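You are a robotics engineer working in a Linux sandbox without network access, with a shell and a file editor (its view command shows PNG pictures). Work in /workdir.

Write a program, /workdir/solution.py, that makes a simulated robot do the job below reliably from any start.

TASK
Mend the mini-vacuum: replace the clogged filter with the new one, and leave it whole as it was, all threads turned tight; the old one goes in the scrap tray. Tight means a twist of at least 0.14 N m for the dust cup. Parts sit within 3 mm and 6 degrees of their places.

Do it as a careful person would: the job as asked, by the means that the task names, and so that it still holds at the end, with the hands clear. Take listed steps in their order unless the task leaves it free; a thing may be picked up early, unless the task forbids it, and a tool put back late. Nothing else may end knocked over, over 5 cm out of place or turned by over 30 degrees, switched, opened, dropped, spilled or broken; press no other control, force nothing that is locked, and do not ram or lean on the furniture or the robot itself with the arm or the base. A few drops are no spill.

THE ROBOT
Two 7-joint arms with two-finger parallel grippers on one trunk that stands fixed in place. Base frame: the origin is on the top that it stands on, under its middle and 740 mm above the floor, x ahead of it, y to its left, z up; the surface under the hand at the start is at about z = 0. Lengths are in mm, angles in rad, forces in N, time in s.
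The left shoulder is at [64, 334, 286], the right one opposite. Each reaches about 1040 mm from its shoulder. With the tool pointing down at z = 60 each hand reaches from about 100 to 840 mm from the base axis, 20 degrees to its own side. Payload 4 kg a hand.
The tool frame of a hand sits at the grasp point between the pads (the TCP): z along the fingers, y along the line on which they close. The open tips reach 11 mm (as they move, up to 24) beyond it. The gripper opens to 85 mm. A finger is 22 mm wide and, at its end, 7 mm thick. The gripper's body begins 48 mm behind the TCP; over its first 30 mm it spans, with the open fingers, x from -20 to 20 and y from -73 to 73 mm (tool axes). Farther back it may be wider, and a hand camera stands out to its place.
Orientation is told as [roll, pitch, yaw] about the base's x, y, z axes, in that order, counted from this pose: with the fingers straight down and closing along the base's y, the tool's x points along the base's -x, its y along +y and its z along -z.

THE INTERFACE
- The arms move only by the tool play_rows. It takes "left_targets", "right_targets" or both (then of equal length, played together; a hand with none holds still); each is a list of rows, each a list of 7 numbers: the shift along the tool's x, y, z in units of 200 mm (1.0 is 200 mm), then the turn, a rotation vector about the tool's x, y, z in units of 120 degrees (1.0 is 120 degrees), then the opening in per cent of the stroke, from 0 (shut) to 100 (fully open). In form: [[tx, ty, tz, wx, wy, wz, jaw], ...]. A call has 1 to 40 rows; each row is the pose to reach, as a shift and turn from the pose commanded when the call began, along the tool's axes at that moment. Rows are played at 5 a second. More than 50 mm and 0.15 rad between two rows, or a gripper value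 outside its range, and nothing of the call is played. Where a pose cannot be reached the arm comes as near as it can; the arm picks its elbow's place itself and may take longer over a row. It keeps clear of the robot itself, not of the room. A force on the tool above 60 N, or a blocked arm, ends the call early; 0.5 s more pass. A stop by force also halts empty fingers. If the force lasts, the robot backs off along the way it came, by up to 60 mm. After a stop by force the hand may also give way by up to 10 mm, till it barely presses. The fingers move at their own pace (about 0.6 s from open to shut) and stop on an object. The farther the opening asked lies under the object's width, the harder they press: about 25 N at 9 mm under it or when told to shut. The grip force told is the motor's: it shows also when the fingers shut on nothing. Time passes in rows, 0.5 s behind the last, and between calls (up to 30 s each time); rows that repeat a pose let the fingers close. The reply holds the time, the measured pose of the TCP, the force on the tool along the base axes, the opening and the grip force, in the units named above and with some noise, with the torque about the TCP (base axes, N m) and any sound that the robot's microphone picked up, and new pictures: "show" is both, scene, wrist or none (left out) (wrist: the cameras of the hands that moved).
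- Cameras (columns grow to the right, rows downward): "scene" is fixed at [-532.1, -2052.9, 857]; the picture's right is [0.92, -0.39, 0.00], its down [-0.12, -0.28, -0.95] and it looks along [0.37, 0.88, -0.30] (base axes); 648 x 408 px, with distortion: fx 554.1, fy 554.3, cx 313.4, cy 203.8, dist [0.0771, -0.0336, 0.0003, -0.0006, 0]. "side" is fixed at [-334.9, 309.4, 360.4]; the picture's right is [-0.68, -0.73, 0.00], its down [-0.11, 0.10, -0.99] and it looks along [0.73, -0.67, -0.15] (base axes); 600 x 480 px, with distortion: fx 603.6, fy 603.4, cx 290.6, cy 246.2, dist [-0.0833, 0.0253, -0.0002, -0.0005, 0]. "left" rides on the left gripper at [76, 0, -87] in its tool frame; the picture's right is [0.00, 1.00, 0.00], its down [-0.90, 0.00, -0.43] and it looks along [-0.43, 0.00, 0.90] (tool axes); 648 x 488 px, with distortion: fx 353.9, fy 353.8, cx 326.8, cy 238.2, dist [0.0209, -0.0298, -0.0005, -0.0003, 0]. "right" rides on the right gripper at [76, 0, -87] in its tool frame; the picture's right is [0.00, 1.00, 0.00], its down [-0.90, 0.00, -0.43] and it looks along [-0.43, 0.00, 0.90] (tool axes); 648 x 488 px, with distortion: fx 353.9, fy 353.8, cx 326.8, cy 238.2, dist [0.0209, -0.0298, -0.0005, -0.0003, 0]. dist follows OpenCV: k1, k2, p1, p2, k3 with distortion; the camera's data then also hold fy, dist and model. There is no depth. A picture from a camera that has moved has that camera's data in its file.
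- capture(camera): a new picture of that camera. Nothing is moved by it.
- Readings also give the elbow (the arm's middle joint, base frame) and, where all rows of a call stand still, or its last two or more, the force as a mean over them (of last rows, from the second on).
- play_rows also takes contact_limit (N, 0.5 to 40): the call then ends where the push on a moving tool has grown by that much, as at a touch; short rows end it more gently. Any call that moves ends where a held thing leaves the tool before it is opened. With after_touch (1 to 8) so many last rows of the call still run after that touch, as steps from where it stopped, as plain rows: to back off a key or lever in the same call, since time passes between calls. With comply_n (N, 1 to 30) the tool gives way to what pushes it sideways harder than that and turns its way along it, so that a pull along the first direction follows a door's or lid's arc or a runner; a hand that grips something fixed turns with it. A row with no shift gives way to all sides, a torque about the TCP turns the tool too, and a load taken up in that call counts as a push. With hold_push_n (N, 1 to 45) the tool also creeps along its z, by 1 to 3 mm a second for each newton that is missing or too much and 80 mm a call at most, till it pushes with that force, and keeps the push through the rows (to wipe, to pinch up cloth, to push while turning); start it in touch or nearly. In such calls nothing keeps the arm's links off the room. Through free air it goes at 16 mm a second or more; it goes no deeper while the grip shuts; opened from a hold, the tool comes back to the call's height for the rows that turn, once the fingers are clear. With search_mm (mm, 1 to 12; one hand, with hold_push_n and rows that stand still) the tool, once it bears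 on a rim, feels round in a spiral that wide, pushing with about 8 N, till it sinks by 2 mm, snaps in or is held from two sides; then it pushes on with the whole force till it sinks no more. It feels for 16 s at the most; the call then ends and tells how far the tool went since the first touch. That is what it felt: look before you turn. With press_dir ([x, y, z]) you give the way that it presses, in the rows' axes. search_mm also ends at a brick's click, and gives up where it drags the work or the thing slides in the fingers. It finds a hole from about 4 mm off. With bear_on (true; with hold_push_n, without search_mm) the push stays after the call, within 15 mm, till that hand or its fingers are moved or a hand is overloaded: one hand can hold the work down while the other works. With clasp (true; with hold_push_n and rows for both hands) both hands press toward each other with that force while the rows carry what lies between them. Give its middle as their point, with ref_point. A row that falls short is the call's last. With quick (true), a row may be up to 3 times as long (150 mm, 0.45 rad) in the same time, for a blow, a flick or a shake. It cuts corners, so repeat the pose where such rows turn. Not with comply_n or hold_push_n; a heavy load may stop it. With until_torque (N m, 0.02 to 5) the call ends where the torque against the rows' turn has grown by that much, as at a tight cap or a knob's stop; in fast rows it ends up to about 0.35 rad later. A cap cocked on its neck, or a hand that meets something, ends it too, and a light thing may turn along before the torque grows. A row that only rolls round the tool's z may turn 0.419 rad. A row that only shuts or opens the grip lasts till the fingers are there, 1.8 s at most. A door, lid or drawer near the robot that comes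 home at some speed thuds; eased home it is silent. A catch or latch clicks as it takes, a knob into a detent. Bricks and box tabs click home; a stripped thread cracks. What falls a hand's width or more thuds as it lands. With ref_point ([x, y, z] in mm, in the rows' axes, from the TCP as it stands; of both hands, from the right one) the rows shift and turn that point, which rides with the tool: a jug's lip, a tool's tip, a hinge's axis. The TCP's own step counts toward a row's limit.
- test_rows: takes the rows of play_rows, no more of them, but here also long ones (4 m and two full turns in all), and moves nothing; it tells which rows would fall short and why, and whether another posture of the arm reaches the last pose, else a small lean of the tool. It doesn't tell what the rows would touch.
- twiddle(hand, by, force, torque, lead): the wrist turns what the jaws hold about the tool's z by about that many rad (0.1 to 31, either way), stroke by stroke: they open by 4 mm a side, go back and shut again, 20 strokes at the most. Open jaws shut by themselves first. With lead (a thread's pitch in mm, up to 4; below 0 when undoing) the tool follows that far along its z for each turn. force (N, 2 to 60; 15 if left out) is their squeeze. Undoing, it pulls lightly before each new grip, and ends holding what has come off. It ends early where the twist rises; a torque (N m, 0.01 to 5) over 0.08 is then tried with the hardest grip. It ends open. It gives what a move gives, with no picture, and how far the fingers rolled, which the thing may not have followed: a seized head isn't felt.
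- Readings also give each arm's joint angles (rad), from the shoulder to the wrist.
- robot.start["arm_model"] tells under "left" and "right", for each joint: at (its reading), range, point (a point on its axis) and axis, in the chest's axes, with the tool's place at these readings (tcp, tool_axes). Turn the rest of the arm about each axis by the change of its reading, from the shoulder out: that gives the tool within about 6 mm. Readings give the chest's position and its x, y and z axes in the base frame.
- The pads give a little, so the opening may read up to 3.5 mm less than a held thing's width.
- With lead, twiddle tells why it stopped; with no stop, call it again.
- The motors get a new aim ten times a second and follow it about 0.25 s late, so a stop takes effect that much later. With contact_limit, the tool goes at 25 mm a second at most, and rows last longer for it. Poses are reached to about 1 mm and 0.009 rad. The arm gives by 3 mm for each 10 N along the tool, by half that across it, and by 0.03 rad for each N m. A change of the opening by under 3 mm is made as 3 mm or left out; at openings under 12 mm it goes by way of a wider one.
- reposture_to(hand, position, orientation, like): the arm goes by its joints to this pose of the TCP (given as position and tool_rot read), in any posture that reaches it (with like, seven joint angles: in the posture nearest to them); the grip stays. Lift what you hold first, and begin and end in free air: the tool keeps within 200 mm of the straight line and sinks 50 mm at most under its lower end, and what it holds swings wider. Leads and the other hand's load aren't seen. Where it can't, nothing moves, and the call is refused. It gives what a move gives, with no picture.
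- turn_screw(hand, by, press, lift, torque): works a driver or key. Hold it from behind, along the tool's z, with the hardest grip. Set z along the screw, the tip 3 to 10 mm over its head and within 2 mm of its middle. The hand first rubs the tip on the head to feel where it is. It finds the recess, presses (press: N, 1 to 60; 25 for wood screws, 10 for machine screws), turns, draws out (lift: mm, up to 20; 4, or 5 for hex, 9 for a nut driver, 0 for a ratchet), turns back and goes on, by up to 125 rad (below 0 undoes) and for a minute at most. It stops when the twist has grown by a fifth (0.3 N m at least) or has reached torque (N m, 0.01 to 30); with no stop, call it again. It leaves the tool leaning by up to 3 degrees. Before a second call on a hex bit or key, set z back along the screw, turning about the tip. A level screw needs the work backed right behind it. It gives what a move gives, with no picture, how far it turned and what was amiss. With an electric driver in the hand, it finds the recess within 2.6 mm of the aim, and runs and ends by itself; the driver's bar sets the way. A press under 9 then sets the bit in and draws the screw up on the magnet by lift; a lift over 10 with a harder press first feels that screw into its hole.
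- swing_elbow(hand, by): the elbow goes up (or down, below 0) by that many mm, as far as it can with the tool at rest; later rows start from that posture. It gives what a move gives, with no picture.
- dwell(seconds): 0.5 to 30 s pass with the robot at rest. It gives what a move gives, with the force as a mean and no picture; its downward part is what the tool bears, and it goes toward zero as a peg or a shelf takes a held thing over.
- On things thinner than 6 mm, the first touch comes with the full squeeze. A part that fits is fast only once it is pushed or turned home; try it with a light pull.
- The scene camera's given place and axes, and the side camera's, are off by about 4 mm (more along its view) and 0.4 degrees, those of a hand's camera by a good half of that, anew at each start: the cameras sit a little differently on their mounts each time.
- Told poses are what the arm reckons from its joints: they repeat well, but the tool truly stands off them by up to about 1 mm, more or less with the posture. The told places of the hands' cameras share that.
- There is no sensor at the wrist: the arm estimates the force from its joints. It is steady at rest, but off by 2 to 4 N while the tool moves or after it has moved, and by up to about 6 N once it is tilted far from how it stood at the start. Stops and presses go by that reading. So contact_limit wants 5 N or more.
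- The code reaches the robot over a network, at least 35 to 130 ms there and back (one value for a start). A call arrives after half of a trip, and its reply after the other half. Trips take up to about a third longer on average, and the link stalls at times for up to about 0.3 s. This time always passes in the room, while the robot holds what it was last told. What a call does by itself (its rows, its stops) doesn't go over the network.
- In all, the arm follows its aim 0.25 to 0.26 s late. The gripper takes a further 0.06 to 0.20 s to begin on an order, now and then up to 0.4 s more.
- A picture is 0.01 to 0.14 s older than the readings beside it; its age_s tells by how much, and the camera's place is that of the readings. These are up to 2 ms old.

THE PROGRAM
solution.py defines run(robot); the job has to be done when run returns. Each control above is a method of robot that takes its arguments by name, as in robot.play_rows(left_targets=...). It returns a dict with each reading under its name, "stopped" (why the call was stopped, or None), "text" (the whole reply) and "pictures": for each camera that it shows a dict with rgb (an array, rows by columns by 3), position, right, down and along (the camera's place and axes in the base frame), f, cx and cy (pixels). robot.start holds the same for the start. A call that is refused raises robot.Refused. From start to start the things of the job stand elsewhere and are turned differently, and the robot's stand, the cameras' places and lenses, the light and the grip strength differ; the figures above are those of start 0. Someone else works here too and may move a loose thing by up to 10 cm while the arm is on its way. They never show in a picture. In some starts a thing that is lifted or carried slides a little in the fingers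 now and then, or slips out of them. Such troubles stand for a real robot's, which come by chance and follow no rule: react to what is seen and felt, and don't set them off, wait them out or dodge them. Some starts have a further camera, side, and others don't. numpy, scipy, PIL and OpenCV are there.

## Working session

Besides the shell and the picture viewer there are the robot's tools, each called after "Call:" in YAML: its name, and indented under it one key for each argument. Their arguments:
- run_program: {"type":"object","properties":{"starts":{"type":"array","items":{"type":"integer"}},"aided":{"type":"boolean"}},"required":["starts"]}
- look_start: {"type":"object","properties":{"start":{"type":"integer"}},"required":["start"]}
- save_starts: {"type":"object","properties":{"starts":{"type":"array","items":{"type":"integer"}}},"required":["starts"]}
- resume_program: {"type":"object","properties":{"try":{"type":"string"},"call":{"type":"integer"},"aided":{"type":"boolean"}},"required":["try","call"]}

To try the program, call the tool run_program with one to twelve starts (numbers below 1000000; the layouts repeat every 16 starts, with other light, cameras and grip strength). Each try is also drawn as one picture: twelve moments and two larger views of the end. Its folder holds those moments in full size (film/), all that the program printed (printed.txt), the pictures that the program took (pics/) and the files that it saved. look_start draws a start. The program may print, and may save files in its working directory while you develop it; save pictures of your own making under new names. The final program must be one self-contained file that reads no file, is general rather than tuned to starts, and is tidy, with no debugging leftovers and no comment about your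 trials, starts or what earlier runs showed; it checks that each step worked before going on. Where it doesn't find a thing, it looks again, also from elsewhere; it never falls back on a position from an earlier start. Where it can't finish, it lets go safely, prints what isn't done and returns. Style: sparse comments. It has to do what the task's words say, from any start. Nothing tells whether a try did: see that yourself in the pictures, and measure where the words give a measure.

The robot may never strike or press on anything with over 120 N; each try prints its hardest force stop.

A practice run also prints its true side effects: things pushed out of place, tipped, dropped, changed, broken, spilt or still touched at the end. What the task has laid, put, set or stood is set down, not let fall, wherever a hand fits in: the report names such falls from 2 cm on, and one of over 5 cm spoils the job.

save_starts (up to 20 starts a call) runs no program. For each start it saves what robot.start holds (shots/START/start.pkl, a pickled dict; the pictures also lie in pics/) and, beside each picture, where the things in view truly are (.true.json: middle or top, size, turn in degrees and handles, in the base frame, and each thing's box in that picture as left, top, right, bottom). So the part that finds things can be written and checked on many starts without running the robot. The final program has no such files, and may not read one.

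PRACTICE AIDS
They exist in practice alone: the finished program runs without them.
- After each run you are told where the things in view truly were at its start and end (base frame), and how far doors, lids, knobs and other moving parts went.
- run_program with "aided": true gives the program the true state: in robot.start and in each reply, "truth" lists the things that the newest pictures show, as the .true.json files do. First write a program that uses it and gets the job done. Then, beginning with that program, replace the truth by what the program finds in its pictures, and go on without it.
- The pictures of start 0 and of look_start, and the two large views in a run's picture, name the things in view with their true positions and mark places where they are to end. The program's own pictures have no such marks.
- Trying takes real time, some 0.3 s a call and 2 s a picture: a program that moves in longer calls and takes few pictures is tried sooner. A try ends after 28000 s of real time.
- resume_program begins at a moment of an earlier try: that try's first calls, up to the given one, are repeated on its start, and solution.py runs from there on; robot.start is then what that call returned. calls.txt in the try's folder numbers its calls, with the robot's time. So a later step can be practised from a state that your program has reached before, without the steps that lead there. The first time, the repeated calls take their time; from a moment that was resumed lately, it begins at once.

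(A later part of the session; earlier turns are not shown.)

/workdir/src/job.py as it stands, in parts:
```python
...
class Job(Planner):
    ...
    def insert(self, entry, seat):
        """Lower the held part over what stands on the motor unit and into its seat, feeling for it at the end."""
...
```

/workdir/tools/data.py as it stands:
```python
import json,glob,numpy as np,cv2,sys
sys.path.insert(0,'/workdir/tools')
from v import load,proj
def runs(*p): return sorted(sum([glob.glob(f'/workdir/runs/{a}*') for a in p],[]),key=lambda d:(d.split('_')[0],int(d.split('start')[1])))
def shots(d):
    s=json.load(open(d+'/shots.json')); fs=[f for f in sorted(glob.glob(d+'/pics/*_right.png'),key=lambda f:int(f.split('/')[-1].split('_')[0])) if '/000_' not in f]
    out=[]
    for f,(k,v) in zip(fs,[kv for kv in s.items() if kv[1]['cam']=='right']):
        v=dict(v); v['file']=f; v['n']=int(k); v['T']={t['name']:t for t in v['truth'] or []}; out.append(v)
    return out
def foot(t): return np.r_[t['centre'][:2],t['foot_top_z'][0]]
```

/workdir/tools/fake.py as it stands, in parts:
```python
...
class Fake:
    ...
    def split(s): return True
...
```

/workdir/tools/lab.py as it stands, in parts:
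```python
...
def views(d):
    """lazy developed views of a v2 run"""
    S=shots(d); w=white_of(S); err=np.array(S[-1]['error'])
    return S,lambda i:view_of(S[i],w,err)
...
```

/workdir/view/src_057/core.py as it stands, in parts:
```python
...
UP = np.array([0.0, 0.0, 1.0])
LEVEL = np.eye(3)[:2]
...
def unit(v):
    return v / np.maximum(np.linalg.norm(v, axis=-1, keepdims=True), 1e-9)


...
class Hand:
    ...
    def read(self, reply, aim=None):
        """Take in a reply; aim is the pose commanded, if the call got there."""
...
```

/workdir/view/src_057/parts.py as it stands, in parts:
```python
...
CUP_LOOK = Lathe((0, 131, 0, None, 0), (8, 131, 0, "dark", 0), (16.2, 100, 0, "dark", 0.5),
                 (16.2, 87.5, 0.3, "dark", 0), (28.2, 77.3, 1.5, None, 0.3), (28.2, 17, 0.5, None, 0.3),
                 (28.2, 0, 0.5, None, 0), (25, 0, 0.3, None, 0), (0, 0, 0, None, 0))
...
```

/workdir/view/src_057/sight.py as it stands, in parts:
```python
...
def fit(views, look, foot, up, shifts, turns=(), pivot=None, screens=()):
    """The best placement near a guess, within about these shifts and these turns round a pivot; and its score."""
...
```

Call:
run_program:
  starts: [632,633,634,635,636,637,638,639,640,641,642,643]

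```text
start 632: the program ran to its end; ended at 436 s after 232 calls; force stops 0; side effects: none; picture: runs/058_start632/film.png
truly, at the start (base frame, mm): vacuum motor unit middle [230.0, -200.0, 69.0], turned -90.0 degrees; new filter middle [335.0, -217.0, 30.0], turned 131.0 degrees; dust cup middle [230.0, -200.0, 168.0], turned -90.0 degrees; crevice nozzle middle [230.0, -200.0, 227.0], turned -90.0 degrees; scrap top [249.0, -347.0, 4.0], turned -158.0 degrees; green spray head middle [385.0, 9.0, 56.0], turned -90.0 degrees; light switch rocker middle [685.0, -650.0, 453.0], turned to 7.0 degrees (shut -7.0, open 7.0); blue spray head middle [310.0, 9.0, 56.0], turned -90.0 degrees; vacuum leaflet middle [561.0, -213.0, 133.0], turned -90.0 degrees; yellow spray head middle [235.0, 9.0, 56.0], turned -90.0 degrees; mophead leaflet middle [339.0, -660.0, 133.0], turned -90.0 degrees; peg board middle [310.0, 5.0, 26.0], turned -90.0 degrees; sprayer leaflet middle [569.0, 250.0, 133.0], turned -90.0 degrees
truly, at the end (base frame, mm): vacuum motor unit middle [230.0, -200.0, 69.0], turned -91.0 degrees; new filter middle [231.0, -199.0, 140.0], turned 155.0 degrees; dust cup middle [230.0, -200.0, 168.0], turned -91.0 degrees; crevice nozzle middle [230.0, -200.0, 227.0], turned -91.0 degrees; clogged filter middle [249.0, -343.0, 34.0], turned -102.0 degrees; scrap top [249.0, -347.0, 4.0], turned -158.0 degrees; sprayer leaflet middle [569.0, 250.0, 133.0], turned -90.0 degrees; yellow spray head middle [235.0, 9.0, 56.0], turned -90.0 degrees; dosing cup middle [155.0, -5.0, 28.0], turned -90.0 degrees; blue spray head middle [310.0, 9.0, 56.0], turned -90.0 degrees; scrap tray middle [249.0, -347.0, 15.0], turned -158.0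 degrees; green spray head middle [385.0, 9.0, 56.0], turned -90.0 degrees; green screw collar middle [155.0, 70.0, 18.0], turned -90.0 degrees; peg board middle [310.0, 5.0, 26.0], turned -90.0 degrees; swivel post middle [120.0, -450.0, 28.0], turned 0.0 degrees
truly, parts that move: light switch rocker turns from -7 (shut) to 7 (open) degrees: 7 at the start, 7 to 7 on the way, 7 at the end
calls 232 sim 436 real 757 cpu 33  Done:

start 633: the program ran to its end; ended at 421 s after 227 calls; force stops 0; side effects: none; picture: runs/058_start633/film.png
truly, at the start (base frame, mm): vacuum motor unit middle [230.0, -200.0, 69.0], turned -90.0 degrees; new filter middle [309.0, -181.0, 30.0], turned -3.0 degrees; dust cup middle [230.0, -200.0, 168.0], turned -90.0 degrees; crevice nozzle middle [230.0, -200.0, 227.0], turned -90.0 degrees; scrap top [278.0, -350.0, 4.0], turned -124.0 degrees; green spray head middle [385.0, 9.0, 56.0], turned -90.0 degrees; vacuum leaflet middle [546.0, -221.0, 133.0], turned -91.0 degrees; blue spray head middle [310.0, 9.0, 56.0], turned -90.0 degrees; light switch rocker middle [685.0, -650.0, 453.0], turned to 7.0 degrees (shut -7.0, open 7.0); yellow spray head middle [235.0, 9.0, 56.0], turned -90.0 degrees; mophead leaflet middle [339.0, -660.0, 133.0], turned -90.0 degrees; peg board middle [310.0, 5.0, 26.0], turned -90.0 degrees; scrap tray middle [278.0, -350.0, 15.0], turned -124.0 degrees; dosing cup middle [155.0, -5.0, 28.0], turned -90.0 degrees; sprayer leaflet middle [569.0, 250.0, 133.0], turned -90.0 degrees
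truly, at the end (base frame, mm): vacuum motor unit middle [231.0, -200.0, 69.0], turned -88.0 degrees; new filter middle [231.0, -199.0, 140.0], turned -18.0 degrees; dust cup middle [231.0, -200.0, 168.0], turned -87.0 degrees; crevice nozzle middle [231.0, -200.0, 227.0], turned -87.0 degrees; clogged filter middle [278.0, -349.0, 34.0], turned -138.0 degrees; scrap top [278.0, -350.0, 4.0], turned -124.0 degrees; sprayer leaflet middle [569.0, 250.0, 133.0], turned -90.0 degrees; yellow spray head middle [235.0, 9.0, 56.0], turned -90.0 degrees; dosing cup middle [155.0, -5.0, 28.0], turned -90.0 degrees; blue spray head middle [310.0, 9.0, 56.0], turned -90.0 degrees; scrap tray middle [278.0, -350.0, 15.0], turned -124.0 degrees; green spray head middle [385.0, 9.0, 56.0], turned -90.0 degrees; green screw collar middle [155.0, 70.0, 18.0], turned -90.0 degrees; peg board middle [310.0, 5.0, 26.0], turned -90.0 degrees; swivel post middle [120.0, -450.0, 28.0], turned 0.0 degrees
truly, parts that move: light switch rocker turns from -7 (shut) to 7 (open) degrees: 7 at the start, 7 to 7 on the way, 7 at the end
calls 227 sim 421 real 784 cpu 32  Done:

start 634: the program ran to its end; ended at 1006 s after 569 calls; force stops 0; side effects: none; picture: runs/058_start634/film.png
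truly, at the start (base frame, mm): vacuum motor unit middle [330.0, -300.0, 69.0], turned -90.0 degrees; new filter middle [331.0, -404.0, 30.0], turned 163.0 degrees; dust cup middle [330.0, -300.0, 168.0], turned -90.0 degrees; crevice nozzle middle [330.0, -300.0, 227.0], turned -90.0 degrees; scrap top [183.0, -433.0, 4.0], turned -106.0 degrees; green spray head middle [485.0, -91.0, 56.0], turned -90.0 degrees; blue spray head middle [410.0, -91.0, 56.0], turned -90.0 degrees; yellow spray head middle [335.0, -91.0, 56.0], turned -90.0 degrees; peg board middle [410.0, -95.0, 26.0], turned -90.0 degrees; sprayer leaflet middle [669.0, 150.0, 133.0], turned -90.0 degrees; dosing cup middle [255.0, -105.0, 28.0], turned -90.0 degrees; green screw collar middle [255.0, -30.0, 18.0], turned -90.0 degrees; yellow screw collar middle [255.0, 40.0, 18.0], turned -90.0 degrees; vacuum leaflet middle [649.0, -313.0, 133.0], turned -96.0 degrees; mophead leaflet middle [439.0, -760.0, 133.0], turned -90.0 degrees; blue screw collar middle [255.0, 110.0, 18.0], turned -90.0 degrees
truly, at the end (base frame, mm): vacuum motor unit middle [329.0, -300.0, 69.0], turned -91.0 degrees; new filter middle [329.0, -301.0, 140.0], turned -118.0 degrees; mesh shroud middle [329.0, -300.0, 148.0], turned -71.0 degrees; dust cup middle [466.0, -426.0, 50.0], turned -15.0 degrees; crevice nozzle middle [466.0, -426.0, 109.0], turned -15.0 degrees; clogged filter middle [189.0, -432.0, 34.0], turned -133.0 degrees; scrap top [183.0, -433.0, 4.0], turned -106.0 degrees; yellow spray head middle [335.0, -91.0, 56.0], turned -90.0 degrees; blue spray head middle [410.0, -91.0, 56.0], turned -90.0 degrees; dosing cup middle [255.0, -105.0, 28.0], turned -90.0 degrees; green spray head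 middle [485.0, -91.0, 56.0], turned -90.0 degrees; scrap tray middle [183.0, -433.0, 15.0], turned -106.0 degrees; sprayer leaflet middle [669.0, 150.0, 133.0], turned -90.0 degrees; peg board middle [410.0, -95.0, 26.0], turned -90.0 degrees; vacuum leaflet middle [649.0, -313.0, 133.0], turned -96.0 degrees; swivel post middle [220.0, -550.0, 28.0], turned 0.0 degrees
calls 569 sim 1006 real 1438 cpu 123  the foam sleeve slipped out of the fingers. | the mesh shroud slipped out of the fingers. | Stopped, because the parts do not stay where they are put.

start 635: the program ran to its end; ended at 408 s after 226 calls; force stops 0; side effects: none; picture: runs/058_start635/film.png
truly, at the start (base frame, mm): vacuum motor unit middle [330.0, -250.0, 69.0], turned -90.0 degrees; new filter middle [172.0, -246.0, 30.0], turned 139.0 degrees; dust cup middle [330.0, -250.0, 168.0], turned -90.0 degrees; crevice nozzle middle [330.0, -250.0, 227.0], turned -90.0 degrees; scrap top [283.0, -381.0, 4.0], turned -100.0 degrees; yellow spray head middle [335.0, -41.0, 56.0], turned -90.0 degrees; blue spray head middle [410.0, -41.0, 56.0], turned -90.0 degrees; green spray head middle [485.0, -41.0, 56.0], turned -90.0 degrees; dosing cup middle [255.0, -55.0, 28.0], turned -90.0 degrees; peg board middle [410.0, -45.0, 26.0], turned -90.0 degrees; green screw collar middle [255.0, 20.0, 18.0], turned -90.0 degrees; scrap tray middle [283.0, -381.0, 15.0], turned -100.0 degrees; swivel post middle [220.0, -500.0, 28.0], turned 0.0 degrees
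truly, at the end (base frame, mm): vacuum motor unit middle [331.0, -251.0, 69.0], turned -90.0 degrees; new filter middle [331.0, -250.0, 140.0], turned 116.0 degrees; dust cup middle [331.0, -251.0, 168.0], turned -89.0 degrees; crevice nozzle middle [331.0, -251.0, 227.0], turned -89.0 degrees; clogged filter middle [284.0, -381.0, 34.0], turned -119.0 degrees; scrap top [283.0, -381.0, 4.0], turned -100.0 degrees; yellow spray head middle [335.0, -41.0, 56.0], turned -90.0 degrees; sprayer leaflet middle [669.0, 200.0, 133.0], turned -90.0 degrees; blue spray head middle [410.0, -41.0, 56.0], turned -90.0 degrees; dosing cup middle [255.0, -55.0, 28.0], turned -90.0 degrees; scrap tray middle [283.0, -381.0, 15.0], turned -100.0 degrees; green spray head middle [485.0, -41.0, 56.0], turned -90.0 degrees; green screw collar middle [255.0, 20.0, 18.0], turned -90.0 degrees; peg board middle [410.0, -45.0, 26.0], turned -90.0 degrees; yellow bottle middle [500.0, 410.0, 61.0], turned -90.0 degrees
calls 226 sim 408 real 768 cpu 32  Done:

start 636: the program ran to its end; ended at 394 s after 198 calls; force stops 0; side effects: none; picture: runs/058_start636/film.png
truly, at the start (base frame, mm): vacuum motor unit middle [330.0, -200.0, 69.0], turned -90.0 degrees; new filter middle [189.0, -360.0, 30.0], turned -156.0 degrees; dust cup middle [330.0, -200.0, 168.0], turned -90.0 degrees; crevice nozzle middle [330.0, -200.0, 227.0], turned -90.0 degrees; scrap top [299.0, -335.0, 4.0], turned -98.0 degrees; green spray head middle [485.0, 9.0, 56.0], turned -90.0 degrees; blue spray head middle [410.0, 9.0, 56.0], turned -90.0 degrees; mophead leaflet middle [439.0, -660.0, 133.0], turned -90.0 degrees; yellow spray head middle [335.0, 9.0, 56.0], turned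 -90.0 degrees; vacuum leaflet middle [654.0, -199.0, 133.0], turned -87.0 degrees; peg board middle [410.0, 5.0, 26.0], turned -90.0 degrees; dosing cup middle [255.0, -5.0, 28.0], turned -90.0 degrees; swivel post middle [220.0, -450.0, 28.0], turned 0.0 degrees; scrap tray middle [299.0, -335.0, 15.0], turned -98.0 degrees; mop frame middle [190.0, -645.0, 24.0], turned -90.0 degrees; cloth gripper middle [140.0, -450.0, 8.0], turned -90.0 degrees
truly, at the end (base frame, mm): vacuum motor unit middle [329.0, -201.0, 69.0], turned -90.0 degrees; new filter middle [329.0, -201.0, 140.0], turned -123.0 degrees; foam sleeve middle [319.0, -66.0, 22.0], turned -35.0 degrees; mesh shroud middle [466.0, -146.0, 30.0], turned -78.0 degrees; dust cup middle [451.0, -327.0, 50.0], turned -33.0 degrees; crevice nozzle middle [451.0, -327.0, 109.0], turned -33.0 degrees; clogged filter middle [314.0, -335.0, 34.0], turned -121.0 degrees; scrap top [299.0, -335.0, 4.0], turned -98.0 degrees; sprayer leaflet middle [669.0, 250.0, 133.0], turned -90.0 degrees; yellow spray head middle [335.0, 9.0, 56.0], turned -90.0 degrees; scrap tray middle [299.0, -335.0, 15.0], turned -98.0 degrees; blue spray head middle [410.0, 9.0, 56.0], turned -90.0 degrees; dosing cup middle [255.0, -5.0, 28.0], turned -90.0 degrees; green spray head middle [485.0, 9.0, 56.0], turned -90.0 degrees; swivel post middle [220.0, -450.0, 28.0], turned 0.0 degrees; peg board middle [410.0, 5.0, 26.0], turned -90.0 degrees
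calls 198 sim 394 real 616 cpu 96  the hand cannot get at the foam sleeve. | the hand cannot get at the foam sleeve. | the hand cannot get at the foam sleeve. | the hand cannot get at the foam sleeve. | Stopped, because the hand cannot get at the foam sleeve.

start 637: the program ran to its end; ended at 464 s after 245 calls; force stops 0; side effects: none; picture: runs/058_start637/film.png
truly, at the start (base frame, mm): vacuum motor unit middle [280.0, -250.0, 69.0], turned -90.0 degrees; new filter middle [340.0, -195.0, 30.0], turned -22.0 degrees; dust cup middle [280.0, -250.0, 168.0], turned -90.0 degrees; crevice nozzle middle [280.0, -250.0, 227.0], turned -90.0 degrees; scrap top [411.0, -343.0, 4.0], turned -88.0 degrees; blue spray head middle [360.0, -41.0, 56.0], turned -90.0 degrees; green spray head middle [435.0, -41.0, 56.0], turned -90.0 degrees; yellow spray head middle [285.0, -41.0, 56.0], turned -90.0 degrees; peg board middle [360.0, -45.0, 26.0], turned -90.0 degrees; mophead leaflet middle [389.0, -710.0, 133.0], turned -90.0 degrees; dosing cup middle [205.0, -55.0, 28.0], turned -90.0 degrees; green screw collar middle [205.0, 20.0, 18.0], turned -90.0 degrees; vacuum leaflet middle [597.0, -267.0, 133.0], turned -89.0 degrees; yellow screw collar middle [205.0, 90.0, 18.0], turned -90.0 degrees; scrap tray middle [411.0, -343.0, 15.0], turned -88.0 degrees
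truly, at the end (base frame, mm): vacuum motor unit middle [279.0, -249.0, 69.0], turned -90.0 degrees; new filter middle [279.0, -249.0, 140.0], turned -11.0 degrees; mesh shroud middle [279.0, -249.0, 148.0], turned -81.0 degrees; dust cup middle [386.0, -347.0, 51.0], turned -12.0 degrees; crevice nozzle middle [436.0, -364.0, 24.0], turned -12.0 degrees; clogged filter middle [433.0, -314.0, 25.0], turned -104.0 degrees; scrap top [413.0, -343.0, 4.0], turned -87.0 degrees; sprayer leaflet middle [619.0, 200.0, 133.0], turned -90.0 degrees; yellow spray head middle [285.0, -41.0, 56.0], turned -90.0 degrees; dosing cup middle [205.0, -55.0, 28.0], turned -90.0 degrees; swivel post middle [170.0, -500.0, 28.0], turned 0.0 degrees; blue spray head middle [360.0, -41.0, 56.0], turned -90.0 degrees; cloth gripper middle [90.0, -500.0, 8.0], turned -90.0 degrees; green spray head middle [435.0, -41.0, 56.0], turned -90.0 degrees
calls 245 sim 464 real 751 cpu 146  the dust cup slipped out of the fingers. | Stopped, because the dust cup is not to be seen.

start 638: the program ran to its end; ended at 415 s after 225 calls; force stops 0; side effects: none; picture: runs/058_start638/film.png
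truly, at the start (base frame, mm): vacuum motor unit middle [230.0, -200.0, 69.0], turned -90.0 degrees; new filter middle [102.0, -176.0, 30.0], turned -139.0 degrees; dust cup middle [230.0, -200.0, 168.0], turned -90.0 degrees; crevice nozzle middle [230.0, -200.0, 227.0], turned -90.0 degrees; scrap top [255.0, -326.0, 4.0], turned 166.0 degrees; light switch rocker middle [685.0, -650.0, 453.0], turned to 7.0 degrees (shut -7.0, open 7.0); mophead leaflet middle [339.0, -660.0, 133.0], turned -90.0 degrees; green spray head middle [385.0, 9.0, 56.0], turned -90.0 degrees; blue spray head middle [310.0, 9.0, 56.0], turned -90.0 degrees; yellow spray head middle [235.0, 9.0, 56.0], turned -90.0 degrees; peg board middle [310.0, 5.0, 26.0], turned -90.0 degrees; vacuum leaflet middle [559.0, -306.0, 133.0], turned -93.0 degrees
truly, at the end (base frame, mm): vacuum motor unit middle [231.0, -200.0, 69.0], turned -91.0 degrees; new filter middle [231.0, -200.0, 140.0], turned 179.0 degrees; dust cup middle [231.0, -200.0, 168.0], turned -91.0 degrees; crevice nozzle middle [231.0, -200.0, 227.0], turned -91.0 degrees; clogged filter middle [256.0, -326.0, 34.0], turned -83.0 degrees; scrap top [255.0, -326.0, 4.0], turned 166.0 degrees; sprayer leaflet middle [569.0, 250.0, 133.0], turned -90.0 degrees; yellow spray head middle [235.0, 9.0, 56.0], turned -90.0 degrees; dosing cup middle [155.0, -5.0, 28.0], turned -90.0 degrees; blue spray head middle [310.0, 9.0, 56.0], turned -90.0 degrees; scrap tray middle [255.0, -326.0, 15.0], turned 166.0 degrees; green spray head middle [385.0, 9.0, 56.0], turned -90.0 degrees; green screw collar middle [155.0, 70.0, 18.0], turned -90.0 degrees; peg board middle [310.0, 5.0, 26.0], turned -90.0 degrees; swivel post middle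 [120.0, -450.0, 28.0], turned 0.0 degrees
truly, parts that move: light switch rocker turns from -7 (shut) to 7 (open) degrees: 7 at the start, 7 to 7 on the way, 7 at the end
calls 225 sim 414 real 740 cpu 32  Done:

start 639: the program ran to its end; ended at 434 s after 231 calls; force stops 0; side effects: none; picture: runs/058_start639/film.png
truly, at the start (base frame, mm): vacuum motor unit middle [280.0, -200.0, 69.0], turned -90.0 degrees; new filter middle [159.0, -286.0, 30.0], turned 150.0 degrees; dust cup middle [280.0, -200.0, 168.0], turned -90.0 degrees; crevice nozzle middle [280.0, -200.0, 227.0], turned -90.0 degrees; scrap top [376.0, -353.0, 4.0], turned -67.0 degrees; green spray head middle [435.0, 9.0, 56.0], turned -90.0 degrees; blue spray head middle [360.0, 9.0, 56.0], turned -90.0 degrees; vacuum leaflet middle [608.0, -228.0, 133.0], turned -90.0 degrees; mophead leaflet middle [389.0, -660.0, 133.0], turned -90.0 degrees; yellow spray head middle [285.0, 9.0, 56.0], turned -90.0 degrees; scrap tray middle [376.0, -353.0, 15.0], turned -67.0 degrees; peg board middle [360.0, 5.0, 26.0], turned -90.0 degrees; swivel post middle [170.0, -450.0, 28.0], turned 0.0 degrees
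truly, at the end (base frame, mm): vacuum motor unit middle [279.0, -201.0, 69.0], turned -90.0 degrees; new filter middle [279.0, -201.0, 140.0], turned -178.0 degrees; dust cup middle [279.0, -201.0, 168.0], turned -87.0 degrees; crevice nozzle middle [279.0, -201.0, 227.0], turned -87.0 degrees; clogged filter middle [378.0, -352.0, 34.0], turned -123.0 degrees; scrap top [376.0, -353.0, 4.0], turned -67.0 degrees; yellow spray head middle [285.0, 9.0, 56.0], turned -90.0 degrees; sprayer leaflet middle [619.0, 250.0, 133.0], turned -90.0 degrees; dosing cup middle [205.0, -5.0, 28.0], turned -90.0 degrees; blue spray head middle [360.0, 9.0, 56.0], turned -90.0 degrees; green spray head middle [435.0, 9.0, 56.0], turned -90.0 degrees; green screw collar middle [205.0, 70.0, 18.0], turned -90.0 degrees; peg board middle [360.0, 5.0, 26.0], turned -90.0 degrees; scrap tray middle [376.0, -353.0, 15.0], turned -67.0 degrees
calls 231 sim 434 real 729 cpu 31  Done:

start 640: the program ran to its end; ended at 428 s after 229 calls; force stops 0; side effects: none; picture: runs/058_start640/film.png
truly, at the start (base frame, mm): vacuum motor unit middle [230.0, -200.0, 69.0], turned -90.0 degrees; new filter middle [144.0, -363.0, 30.0], turned -21.0 degrees; dust cup middle [230.0, -200.0, 168.0], turned -90.0 degrees; crevice nozzle middle [230.0, -200.0, 227.0], turned -90.0 degrees; scrap top [274.0, -344.0, 4.0], turned -104.0 degrees; green spray head middle [385.0, 9.0, 56.0], turned -90.0 degrees; blue spray head middle [310.0, 9.0, 56.0], turned -90.0 degrees; yellow spray head middle [235.0, 9.0, 56.0], turned -90.0 degrees; peg board middle [310.0, 5.0, 26.0], turned -90.0 degrees; vacuum leaflet middle [563.0, -239.0, 133.0], turned -90.0 degrees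; mophead leaflet middle [339.0, -660.0, 133.0], turned -90.0 degrees; dosing cup middle [155.0, -5.0, 28.0], turned -90.0 degrees
truly, at the end (base frame, mm): vacuum motor unit middle [229.0, -201.0, 69.0], turned -91.0 degrees; new filter middle [229.0, -201.0, 140.0], turned 33.0 degrees; dust cup middle [229.0, -201.0, 168.0], turned -91.0 degrees; crevice nozzle middle [229.0, -201.0, 227.0], turned -91.0 degrees; clogged filter middle [275.0, -344.0, 34.0], turned -132.0 degrees; scrap top [274.0, -344.0, 4.0], turned -104.0 degrees; sprayer leaflet middle [569.0, 250.0, 133.0], turned -90.0 degrees; yellow spray head middle [235.0, 9.0, 56.0], turned -90.0 degrees; dosing cup middle [155.0, -5.0, 28.0], turned -90.0 degrees; blue spray head middle [310.0, 9.0, 56.0], turned -90.0 degrees; scrap tray middle [274.0, -344.0, 15.0], turned -104.0 degrees; green spray head middle [385.0, 9.0, 56.0], turned -90.0 degrees; green screw collar middle [155.0, 70.0, 18.0], turned -90.0 degrees; peg board middle [310.0, 5.0, 26.0], turned -90.0 degrees; swivel post middle [120.0, -450.0, 28.0], turned 0.0 degrees
calls 229 sim 428 real 741 cpu 33  Done:

start 641: the program ran to its end; ended at 416 s after 228 calls; force stops 0; side effects: none; picture: runs/058_start641/film.png
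truly, at the start (base frame, mm): vacuum motor unit middle [280.0, -200.0, 69.0], turned -90.0 degrees; new filter middle [310.0, -81.0, 30.0], turned -118.0 degrees; dust cup middle [280.0, -200.0, 168.0], turned -90.0 degrees; crevice nozzle middle [280.0, -200.0, 227.0], turned -90.0 degrees; scrap top [249.0, -329.0, 4.0], turned -89.0 degrees; blue spray head middle [360.0, 9.0, 56.0], turned -90.0 degrees; green spray head middle [435.0, 9.0, 56.0], turned -90.0 degrees; yellow spray head middle [285.0, 9.0, 56.0], turned -90.0 degrees; mophead leaflet middle [389.0, -660.0, 133.0], turned -90.0 degrees; peg board middle [360.0, 5.0, 26.0], turned -90.0 degrees; scrap tray middle [249.0, -329.0, 15.0], turned -89.0 degrees; swivel post middle [170.0, -450.0, 28.0], turned 0.0 degrees
truly, at the end (base frame, mm): vacuum motor unit middle [280.0, -201.0, 69.0], turned -89.0 degrees; new filter middle [280.0, -201.0, 140.0], turned -178.0 degrees; dust cup middle [280.0, -201.0, 168.0], turned -89.0 degrees; crevice nozzle middle [280.0, -201.0, 227.0], turned -89.0 degrees; clogged filter middle [251.0, -327.0, 34.0], turned -96.0 degrees; scrap top [249.0, -329.0, 4.0], turned -89.0 degrees; yellow spray head middle [285.0, 9.0, 56.0], turned -90.0 degrees; sprayer leaflet middle [619.0, 250.0, 133.0], turned -90.0 degrees; dosing cup middle [205.0, -5.0, 28.0], turned -90.0 degrees; blue spray head middle [360.0, 9.0, 56.0], turned -90.0 degrees; scrap tray middle [249.0, -329.0, 15.0], turned -89.0 degrees; green spray head middle [435.0, 9.0, 56.0], turned -90.0 degrees; green screw collar middle [205.0, 70.0, 18.0], turned -90.0 degrees; peg board middle [360.0, 5.0, 26.0], turned -90.0 degrees
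calls 228 sim 416 real 721 cpu 36  Done:

start 642: the program ran to its end; ended at 407 s after 226 calls; force stops 0; side effects: none; picture: runs/058_start642/film.png
truly, at the start (base frame, mm): vacuum motor unit middle [230.0, -200.0, 69.0], turned -90.0 degrees; new filter middle [188.0, -134.0, 30.0], turned 31.0 degrees; dust cup middle [230.0, -200.0, 168.0], turned -90.0 degrees; crevice nozzle middle [230.0, -200.0, 227.0], turned -90.0 degrees; scrap top [229.0, -348.0, 4.0], turned -94.0 degrees; green spray head middle [385.0, 9.0, 56.0], turned -90.0 degrees; blue spray head middle [310.0, 9.0, 56.0], turned -90.0 degrees; light switch rocker middle [685.0, -650.0, 453.0], turned to 7.0 degrees (shut -7.0, open 7.0); mophead leaflet middle [339.0, -660.0, 133.0], turned -90.0 degrees; vacuum leaflet middle [560.0, -232.0, 133.0], turned -90.0 degrees; yellow spray head middle [235.0, 9.0, 56.0], turned -90.0 degrees; peg board middle [310.0, 5.0, 26.0], turned -90.0 degrees; sprayer leaflet middle [569.0, 250.0, 133.0], turned -90.0 degrees; scrap tray middle [229.0, -348.0, 15.0], turned -94.0 degrees
truly, at the end (base frame, mm): vacuum motor unit middle [230.0, -200.0, 69.0], turned -90.0 degrees; new filter middle [230.0, -199.0, 140.0], turned -36.0 degrees; dust cup middle [230.0, -200.0, 168.0], turned -91.0 degrees; crevice nozzle middle [230.0, -200.0, 227.0], turned -91.0 degrees; clogged filter middle [230.0, -347.0, 34.0], turned -154.0 degrees; scrap top [229.0, -348.0, 4.0], turned -94.0 degrees; sprayer leaflet middle [569.0, 250.0, 133.0], turned -90.0 degrees; yellow spray head middle [235.0, 9.0, 56.0], turned -90.0 degrees; dosing cup middle [155.0, -5.0, 28.0], turned -90.0 degrees; blue spray head middle [310.0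, 9.0, 56.0], turned -90.0 degrees; scrap tray middle [229.0, -348.0, 15.0], turned -94.0 degrees; green spray head middle [385.0, 9.0, 56.0], turned -90.0 degrees; green screw collar middle [155.0, 70.0, 18.0], turned -90.0 degrees; peg board middle [310.0, 5.0, 26.0], turned -90.0 degrees; swivel post middle [120.0, -450.0, 28.0], turned 0.0 degrees
truly, parts that move: light switch rocker turns from -7 (shut) to 7 (open) degrees: 7 at the start, 7 to 7 on the way, 7 at the end
calls 226 sim 407 real 727 cpu 34  Done:

start 643: the program ran to its end; ended at 452 s after 231 calls; force stops 0; side effects: none; picture: runs/058_start643/film.png
truly, at the start (base frame, mm): vacuum motor unit middle [230.0, -200.0, 69.0], turned -90.0 degrees; new filter middle [155.0, -143.0, 30.0], turned 159.0 degrees; dust cup middle [230.0, -200.0, 168.0], turned -90.0 degrees; crevice nozzle middle [230.0, -200.0, 227.0], turned -90.0 degrees; scrap top [279.0, -344.0, 4.0], turned -59.0 degrees; green spray head middle [385.0, 9.0, 56.0], turned -90.0 degrees; blue spray head middle [310.0, 9.0, 56.0], turned -90.0 degrees; yellow spray head middle [235.0, 9.0, 56.0], turned -90.0 degrees; vacuum leaflet middle [556.0, -226.0, 133.0], turned -92.0 degrees; peg board middle [310.0, 5.0, 26.0], turned -90.0 degrees; mophead leaflet middle [339.0, -660.0, 133.0], turned -90.0 degrees; light switch rocker middle [685.0, -650.0, 453.0], turned to 7.0 degrees (shut -7.0, open 7.0); dosing cup middle [155.0, -5.0, 28.0], turned -90.0 degrees; scrap tray middle [279.0, -344.0, 15.0], turned -59.0 degrees
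truly, at the end (base frame, mm): vacuum motor unit middle [230.0, -200.0, 69.0], turned -85.0 degrees; new filter middle [230.0, -201.0, 140.0], turned 86.0 degrees; dust cup middle [230.0, -200.0, 168.0], turned -88.0 degrees; crevice nozzle middle [230.0, -200.0, 227.0], turned -88.0 degrees; clogged filter middle [279.0, -343.0, 34.0], turned -118.0 degrees; scrap top [279.0, -344.0, 4.0], turned -59.0 degrees; sprayer leaflet middle [569.0, 250.0, 133.0], turned -90.0 degrees; yellow spray head middle [235.0, 9.0, 56.0], turned -90.0 degrees; dosing cup middle [155.0, -5.0, 28.0], turned -90.0 degrees; blue spray head middle [310.0, 9.0, 56.0], turned -90.0 degrees; scrap tray middle [279.0, -344.0, 15.0], turned -59.0 degrees; green spray head middle [385.0, 9.0, 56.0], turned -90.0 degrees; green screw collar middle [155.0, 70.0, 18.0], turned -90.0 degrees; peg board middle [310.0, 5.0, 26.0], turned -90.0 degrees; swivel post middle [120.0, -450.0, 28.0], turned 0.0 degrees
truly, parts that move: light switch rocker turns from -7 (shut) to 7 (open) degrees: 7 at the start, 7 to 7 on the way, 7 at the end
calls 231 sim 452 real 774 cpu 31  Done:
```

```bash
cd /workdir; grep -n "^Trying\|  find\|  insert\|lower \|PIC.*fit_on<adv\|^Stop" runs/058_start634/log.txt | cut -c1-120 | sed -n 5,34p; echo; awk '/mesh shroud slipped/{f=NR} {a[NR]=$0} END{for(i=f+18;i<=f+62;i++)print a[i]}' runs/058_start634/log.txt | grep -v "search" | cut -c1-150
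```

```text
120:   lower True off 0.5 0.3 -4.7
141:126 t248 R  insert<fit_on p[331.1 -300.2 254.0] r[0.00 -0.00 -3.04] F[0.6 -0.8 1.0] o25.5 ff28.4 q7 -0.0
142:127 t252 R  insert<fit_on p[331.4 -300.4 188.1] r[0.00 -0.00 -3.04] F[1.2 -0.3 1.4] o25.5 ff27.7 q7 0.0
143:128 t254 R  insert<fit_on p[331.5 -300.3 163.2] r[0.00 -0.00 -3.04] F[0.5 0.0 1.7] o25.5 ff28.1 q7 0.1
144:   insert new filter True off 0.2 -0.4 -5.6
147:131 PIC#31 fit_on<advance 
172:   insert None None off None
173:Trying again: the foam sleeve slipped out of the fingers.
192:   find foam sleeve True stand at[329.0 -299.8 118.0]
206:Trying again: the mesh shroud slipped out of the fingers.
224:   find mesh shroud True table at[425.4 -238.9 0.0]
243:203 t392 R  insert<fit_on p[329.9 -300.6 250.5] r[0.00 -0.00 -3.07] F[-0.6 -0.7 0.9] o42.9 ff28.3 q7 -0.0
244:204 t393 R  insert<fit_on p[331.8 -300.2 232.1] r[0.00 -0.00 -3.07] F[0.1 0.0 2.5] o42.9 ff27.5 q7 -0.0
245:205 t399 R  insert<fit_on p[330.5 -299.8 160.2] r[0.00 0.00 -3.07] F[0.8 -0.3 3.3] o42.9 ff27.9 q7 0.1
246:   insert mesh shroud True off 0.7 0.4 -5.7
249:208 PIC#51 fit_on<advance 
269:222 t419 R  insert<fit_on p[327.7 -300.2 243.1] r[-0.00 0.00 -3.04] F[0.1 -0.8 1.9] o42.4 ff28.1 q7 -0.0
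270:223 t421 R  insert<fit_on p[328.9 -300.5 224.6] r[-0.00 0.00 -3.04] F[1.3 -0.3 2.3] o42.4 ff27.6 q7 0.0
271:224 t424 R  insert<fit_on p[329.6 -300.4 195.6] r[-0.00 0.00 -3.04] F[2.1 -1.5 0.5] o42.4 ff27.7 q7 0.0 stopped in r
272:225 t432 R  insert<fit_on p[327.0 -299.4 151.5] r[0.01 0.00 -3.03] F[0.9 -1.1 2.0] o42.1 ff26.8 q7 0.1 the right too
273:   insert mesh shroud True off 0.0 0.9 -7.2
276:228 PIC#56 fit_on<advance 
296:242 t453 R  insert<fit_on p[328.1 -300.8 244.6] r[-0.00 0.00 -3.04] F[-0.3 -0.3 0.7] o42.1 ff28.0 q7 -0.0
297:243 t454 R  insert<fit_on p[327.7 -299.8 225.5] r[-0.00 0.00 -3.04] F[-0.8 -0.8 2.5] o42.1 ff27.6 q7 0.0
298:244 t460 R  insert<fit_on p[327.9 -300.1 153.7] r[-0.00 -0.00 -3.04] F[1.0 1.1 2.4] o42.1 ff28.2 q7 0.1
299:   insert mesh shroud True off 0.3 0.6 -6.0
302:247 PIC#61 fit_on<advance 
322:261 t480 R  insert<fit_on p[328.2 -300.9 244.5] r[0.00 -0.01 -3.04] F[0.8 -0.1 1.1] o42.1 ff27.2 q7 -0.0
323:262 t482 R  insert<fit_on p[329.9 -300.0 225.3] r[0.00 -0.01 -3.04] F[2.1 -0.5 1.1] o42.1 ff28.4 q7 0.0
324:263 t485 R  insert<fit_on p[330.3 -300.3 196.1] r[0.00 -0.01 -3.04] F[0.8 -0.4 1.4] o42.1 ff28.0 q7 0.0 stopped in r

   find mesh shroud True table at[425.4 -238.9 0.0]
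191 t374 R  travel<go_above p[424.9 -239.2 126.7] r[0.00 -0.00 -2.20] F[-0.7 -1.1 1.0] o61.1 ff0.1 q7 0.9
192 PIC#47 approach<grasp 
   locate mesh shroud 0.64 table at[426.1 -238.2 0.0]
193 t377 R  approach<grasp p[425.5 -238.5 83.6] r[0.00 -0.00 -2.20] F[-0.5 0.6 0.5] o61.1 ff0.2 q7 0.9
194 PIC#48 approach<grasp 
   locate mesh shroud 0.45 table at[426.3 -237.2 0.0]
195 t380 R  approach<grasp p[426.2 -237.7 41.6] r[0.00 -0.00 -2.20] F[0.7 -0.7 0.8] o61.1 ff0.1 q7 0.9
196 t382 R  grip<grasp p[426.3 -237.6 41.7] r[0.00 -0.00 -2.20] F[0.6 -0.7 0.7] o42.9 ff27.8 q7 0.9
197 t383 R  comes_free<lift p[426.0 -237.6 56.6] r[0.00 -0.00 -2.20] F[-0.5 -0.7 1.1] o42.9 ff28.3 q7 0.9
198 t385 R  rise<lift p[425.8 -237.6 127.4] r[0.00 0.00 -2.20] F[0.4 0.4 1.1] o42.9 ff28.0 q7 0.9
199 PIC#49 watch_held<lift 
   held mesh shroud 0.40 0.56 0.33 0.56 0.46 in[-2.4 0.3 47.9] slant-0.0 hand at[424.7 -239.7 79.5] ax[-0.00 0.00 1.00]
201 t390 R  travel<go_above p[291.6 -303.3 250.3] r[0.00 -0.00 -3.07] F[0.8 -1.1 0.8] o42.9 ff28.5 q7 -0.1
202 PIC#50 watch_held<fit_on 
   held mesh shroud 0.81 0.81 in[-2.5 0.3 47.9] slant0.1 hand at[289.1 -303.8 202.4] ax[-0.00 0.00 1.00]
   locate foam sleeve 0.91 stand at[328.4 -300.6 118.0]
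   locate foam sleeve 0.81 stand at[329.1 -300.8 118.0]
   seat 0.91 0.81 327.4 -300.8 1.8 0.0
203 t392 R  insert<fit_on p[329.9 -300.6 250.5] r[0.00 -0.00 -3.07] F[-0.6 -0.7 0.9] o42.9 ff28.3 q7 -0.0
204 t393 R  insert<fit_on p[331.8 -300.2 232.1] r[0.00 -0.00 -3.07] F[0.1 0.0 2.5] o42.9 ff27.5 q7 -0.0
205 t399 R  insert<fit_on p[330.5 -299.8 160.2] r[0.00 0.00 -3.07] F[0.8 -0.3 3.3] o42.9 ff27.9 q7 0.1
   insert mesh shroud True off 0.7 0.4 -5.7
206 t400 R  grip<let_go p[330.0 -299.8 160.0] r[0.00 0.00 -3.07] F[1.8 -0.2 2.2] o61.6 ff0.1 q7 0.1
207 t402 R  rise<let_go p[330.0 -300.5 251.2] r[0.00 0.00 -3.07] F[-0.9 -0.9 1.4] o61.6 ff0.0 q7 -0.0
208 PIC#51 fit_on<advance 
   locate mesh shroud 0.97 perched at[326.3 -300.6 111.3]
210 t404 R  travel<go_above p[326.1 -300.4 238.7] r[0.00 -0.00 -3.04] F[-0.9 -1.5 1.8] o61.6 ff0.1 q7 -0.0
211 PIC#52 approach<grasp 
   locate mesh shroud 0.93 perched at[326.2 -300.8 111.3]
212 t407 R  approach<grasp p[326.3 -300.8 194.7] r[0.00 -0.00 -3.04] F[0.5 -1.2 1.0] o61.6 ff0.1 q7 0.0
213 PIC#53 approach<grasp 
   locate mesh shroud 0.96 perched at[326.6 -300.7 111.3]
214 t410 R  approach<grasp p[326.7 -300.6 152.6] r[0.00 -0.00 -3.04] F[0.2 -0.3 2.0] o61.6 ff0.1 q7 0.1
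215 t411 R  grip<grasp p[326.6 -300.6 152.7] r[0.00 0.00 -3.04] F[0.2 -0.3 2.0] o42.4 ff27.4 q7 0.1
216 t412 R  comes_free<lift p[326.9 -300.7 168.3] r[0.00 0.00 -3.04] F[0.9 0.0 1.7] o42.4 ff27.8 q7 0.1
217 t414 R  rise<lift p[327.3 -300.7 238.4] r[0.00 0.00 -3.04] F[-0.6 -0.5 0.5] o42.4 ff27.4 q7 -0.0
218 PIC#54 watch_held<lift 
   held mesh shroud 0.62 0.62 0.32 0.62 0.64 in[0.3 0.4 40.7] slant0.0 hand at[327.6 -301.1 197.7] ax[-0.00 0.00 1.00]
220 t417 R  travel<go_above p[289.9 -304.5 243.7] r[0.00 0.00 -3.04] F[1.2 -1.0 0.6] o42.4 ff27.5 q7 -0.1
221 PIC#55 watch_held<fit_on 
   held mesh shroud 0.66 0.66 0.37 0.66 0.71 in[0.3 0.3 40.7] slant0.0 hand at[290.3 -304.8 203.0] ax[-0.00 0.00 1.00]
   locate foam sleeve 0.95 stand at[328.7 -300.8 118.0]
   locate foam sleeve 0.80 stand at[329.5 -300.8 118.0]
   seat 0.95 0.80 327.4 -300.8 2.1 -0.0
```

```bash
cd /workdir && grep -h "calib" runs/058_start634/log.txt; grep -h "held\|lower " runs/058_start634/log.txt | head -9 | cut -c1-130; cat > /tmp/cal.py <<'E'
import re,glob,numpy as np
R=[]
for f in sorted(glob.glob('runs/05[3-9]_*/log.txt')):
    T=open(f).read(); c=re.findall(r'calib (\S+) (.*)',T)
    o=re.findall(r'insert new filter True off (.*)',T); lw=re.findall(r'lower True off (.*)',T); hs=re.findall(r'held mesh shroud .*in\[(.*?)\]',T)
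    if len(c)>1 and o and hs: R.append([int(f.split('start')[1][:3]),*map(float,c[1][1].split()[:6]),float(o[0].split()[2]),float(hs[0].split()[2])-42])
R=np.array(R); np.set_printoptions(precision=2,suppress=True,linewidth=150)
print(len(R),'std',R.std(0)[1:],'mean',R.mean(0)[1:]); print(R[np.argsort(-abs(R[:,7]))[:8]])
E
python3 /tmp/cal.py
```

```text
   calib 0.61 2.2 -1.2 0.2 0.0 0.0 -0.0 328.8 -298.2 118.0
   calib 0.67 2.5 -3.3 -3.6 -0.3 -0.0 -0.0 329.4 -299.1 118.0
46 PIC#9 watch_held<unscrew 
   held dust cup 0.54 0.60 0.57 0.49 0.57 in[-3.0 0.1 89.3] slant-1.7 hand at[329.8 -301.4 198.7] ax[-0.02 0.02 1.00]
49 PIC#10 watch_held<put 
   held dust cup 0.59 0.59 0.58 0.52 0.57 in[-2.6 -0.1 88.7] slant-1.8 hand at[466.0 -426.7 85.0] ax[-0.00 0.00 1.00]
   lower True off 0.8 0.5 -3.3
68 PIC#14 watch_held<lift 
   held mesh shroud 0.54 0.73 in[-3.8 0.2 48.2] slant0.5 hand at[327.4 -301.5 197.2] ax[-0.01 -0.01 1.00]
71 PIC#15 watch_held<put 
   held mesh shroud 0.90 0.90 in[-4.1 0.1 48.3] slant0.3 hand at[451.3 -217.4 84.7] ax[-0.00 0.00 1.00]
72 std [1.71 1.77 1.94 0.11 0.13 0.07 1.1  1.38] mean [-0.01 -0.1  -0.91 -0.11  0.05 -0.01 -0.06 -0.04]
[[634.    2.5  -3.3  -3.6  -0.3  -0.   -0.   -5.6   6.2]
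 [636.   -3.1  -1.3   0.4  -0.1   0.1  -0.    3.8  -0.7]
 [626.    3.8  -0.3   2.9   0.1  -0.1   0.    2.5  -2.9]
 [606.    0.8  -2.1   0.4  -0.1   0.1   0.   -1.7   1.5]
 [603.    1.8   2.9   1.9   0.1   0.3  -0.    1.5  -1.9]
 [623.   -0.6  -0.1   0.4  -0.1   0.1   0.    1.4  -1.4]
 [611.   -0.8  -0.2  -1.5  -0.1   0.2  -0.3  -1.3   1.7]
 [613.    0.3   1.   -3.4  -0.1  -0.1   0.   -1.3   1. ]]
```

```bash
cd /workdir; cat > /tmp/v4.py <<'E'
import sys; sys.path.insert(0,'/workdir/tools')
from lab import *
import re,glob,pickle
from multiprocessing import Pool
def one(d):
    T=open(d+'/log.txt').read(); c=re.findall(r'calib (\S+) (.*)',T)
    o=re.findall(r'insert new filter True off (.*)',T); hs=re.findall(r'held mesh shroud .*in\[(.*?)\]',T)
    if not(len(c)>1 and o and hs): return None
    S,V=views(d); foot=np.array(list(map(float,c[1][1].split()[6:9])))
    zs=[]
    for i in range(9):
        v=V(i); ray=unit(v.eye-foot-77*UP)
        f,_,s=fit([v],CUP_LOOK,foot,UP,np.array([2*LEVEL[0],2*LEVEL[1],7*ray])); zs.append(f[2]-118)
    return [int(d[-3:]),float(o[0].split()[2]),42-float(hs[0].split()[2]),*zs]
if __name__=='__main__':
    R=np.array([r for r in Pool(8).map(one,sorted(glob.glob('/workdir/runs/05[3-8]_*'))) if r]); pickle.dump(R,open('/tmp/R.pk','wb'))
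    print(R[np.argsort(-abs(R[:,2]))[:7]]); print('mean',R.mean(0)[1:]); print('std',R.std(0)[1:])
    y=R[:,2]; k=abs(y-R[:,1])<2
    for n,x in (('far',R[:,3:7].mean(1)),('close',R[:,7:10].mean(1)),('near',R[:,11])): print(n,np.corrcoef(x[k],y[k])[0,1].round(2),(x-y)[k].mean().round(2),(x-y)[k].std().round(2),'vs',y[k].std().round(2))
E
OMP_NUM_THREADS=1 timeout 550 python3 /tmp/v4.py 2>&1 | tail -14
```

```text
[[634.    -5.6   -6.2   -4.18  -4.09  -5.02  -4.51  -5.07  -5.34  -5.5   -5.92  -4.93]
 [621.     1.     4.1   -1.45  -0.41  -1.57  -2.     0.2   -0.46   0.48   1.15  -1.37]
 [601.    -0.8    3.8   -2.16  -1.89  -2.17  -2.78  -0.95  -1.45  -1.17  -2.29  -2.85]
 [626.     2.5    2.9    2.22   1.59   2.43   2.89   3.33   3.     3.48   2.53   1.97]
 [637.     0.1    2.4   -0.67   0.72  -0.67  -1.28  -0.21   0.14   0.18   0.42  -1.26]
 [541.    -0.1    2.    -0.66   0.37  -0.32  -1.31  -0.27  -0.37   0.36   0.35  -1.02]
 [603.     1.5    1.9    1.02  -0.05   1.1    1.22   1.9    1.71   1.91   1.38   1.66]]
mean [-0.06  0.04 -0.78 -0.34 -0.91 -0.93 -0.05 -0.23  0.02 -0.61 -1.37]
std [1.1  1.38 1.04 1.2  1.23 1.32 1.14 1.16 1.18 1.41 1.6 ]
far 0.67 -0.52 0.92 vs 1.16
close 0.83 0.13 0.68 vs 1.16
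near 0.58 -1.13 1.36 vs 1.16
```

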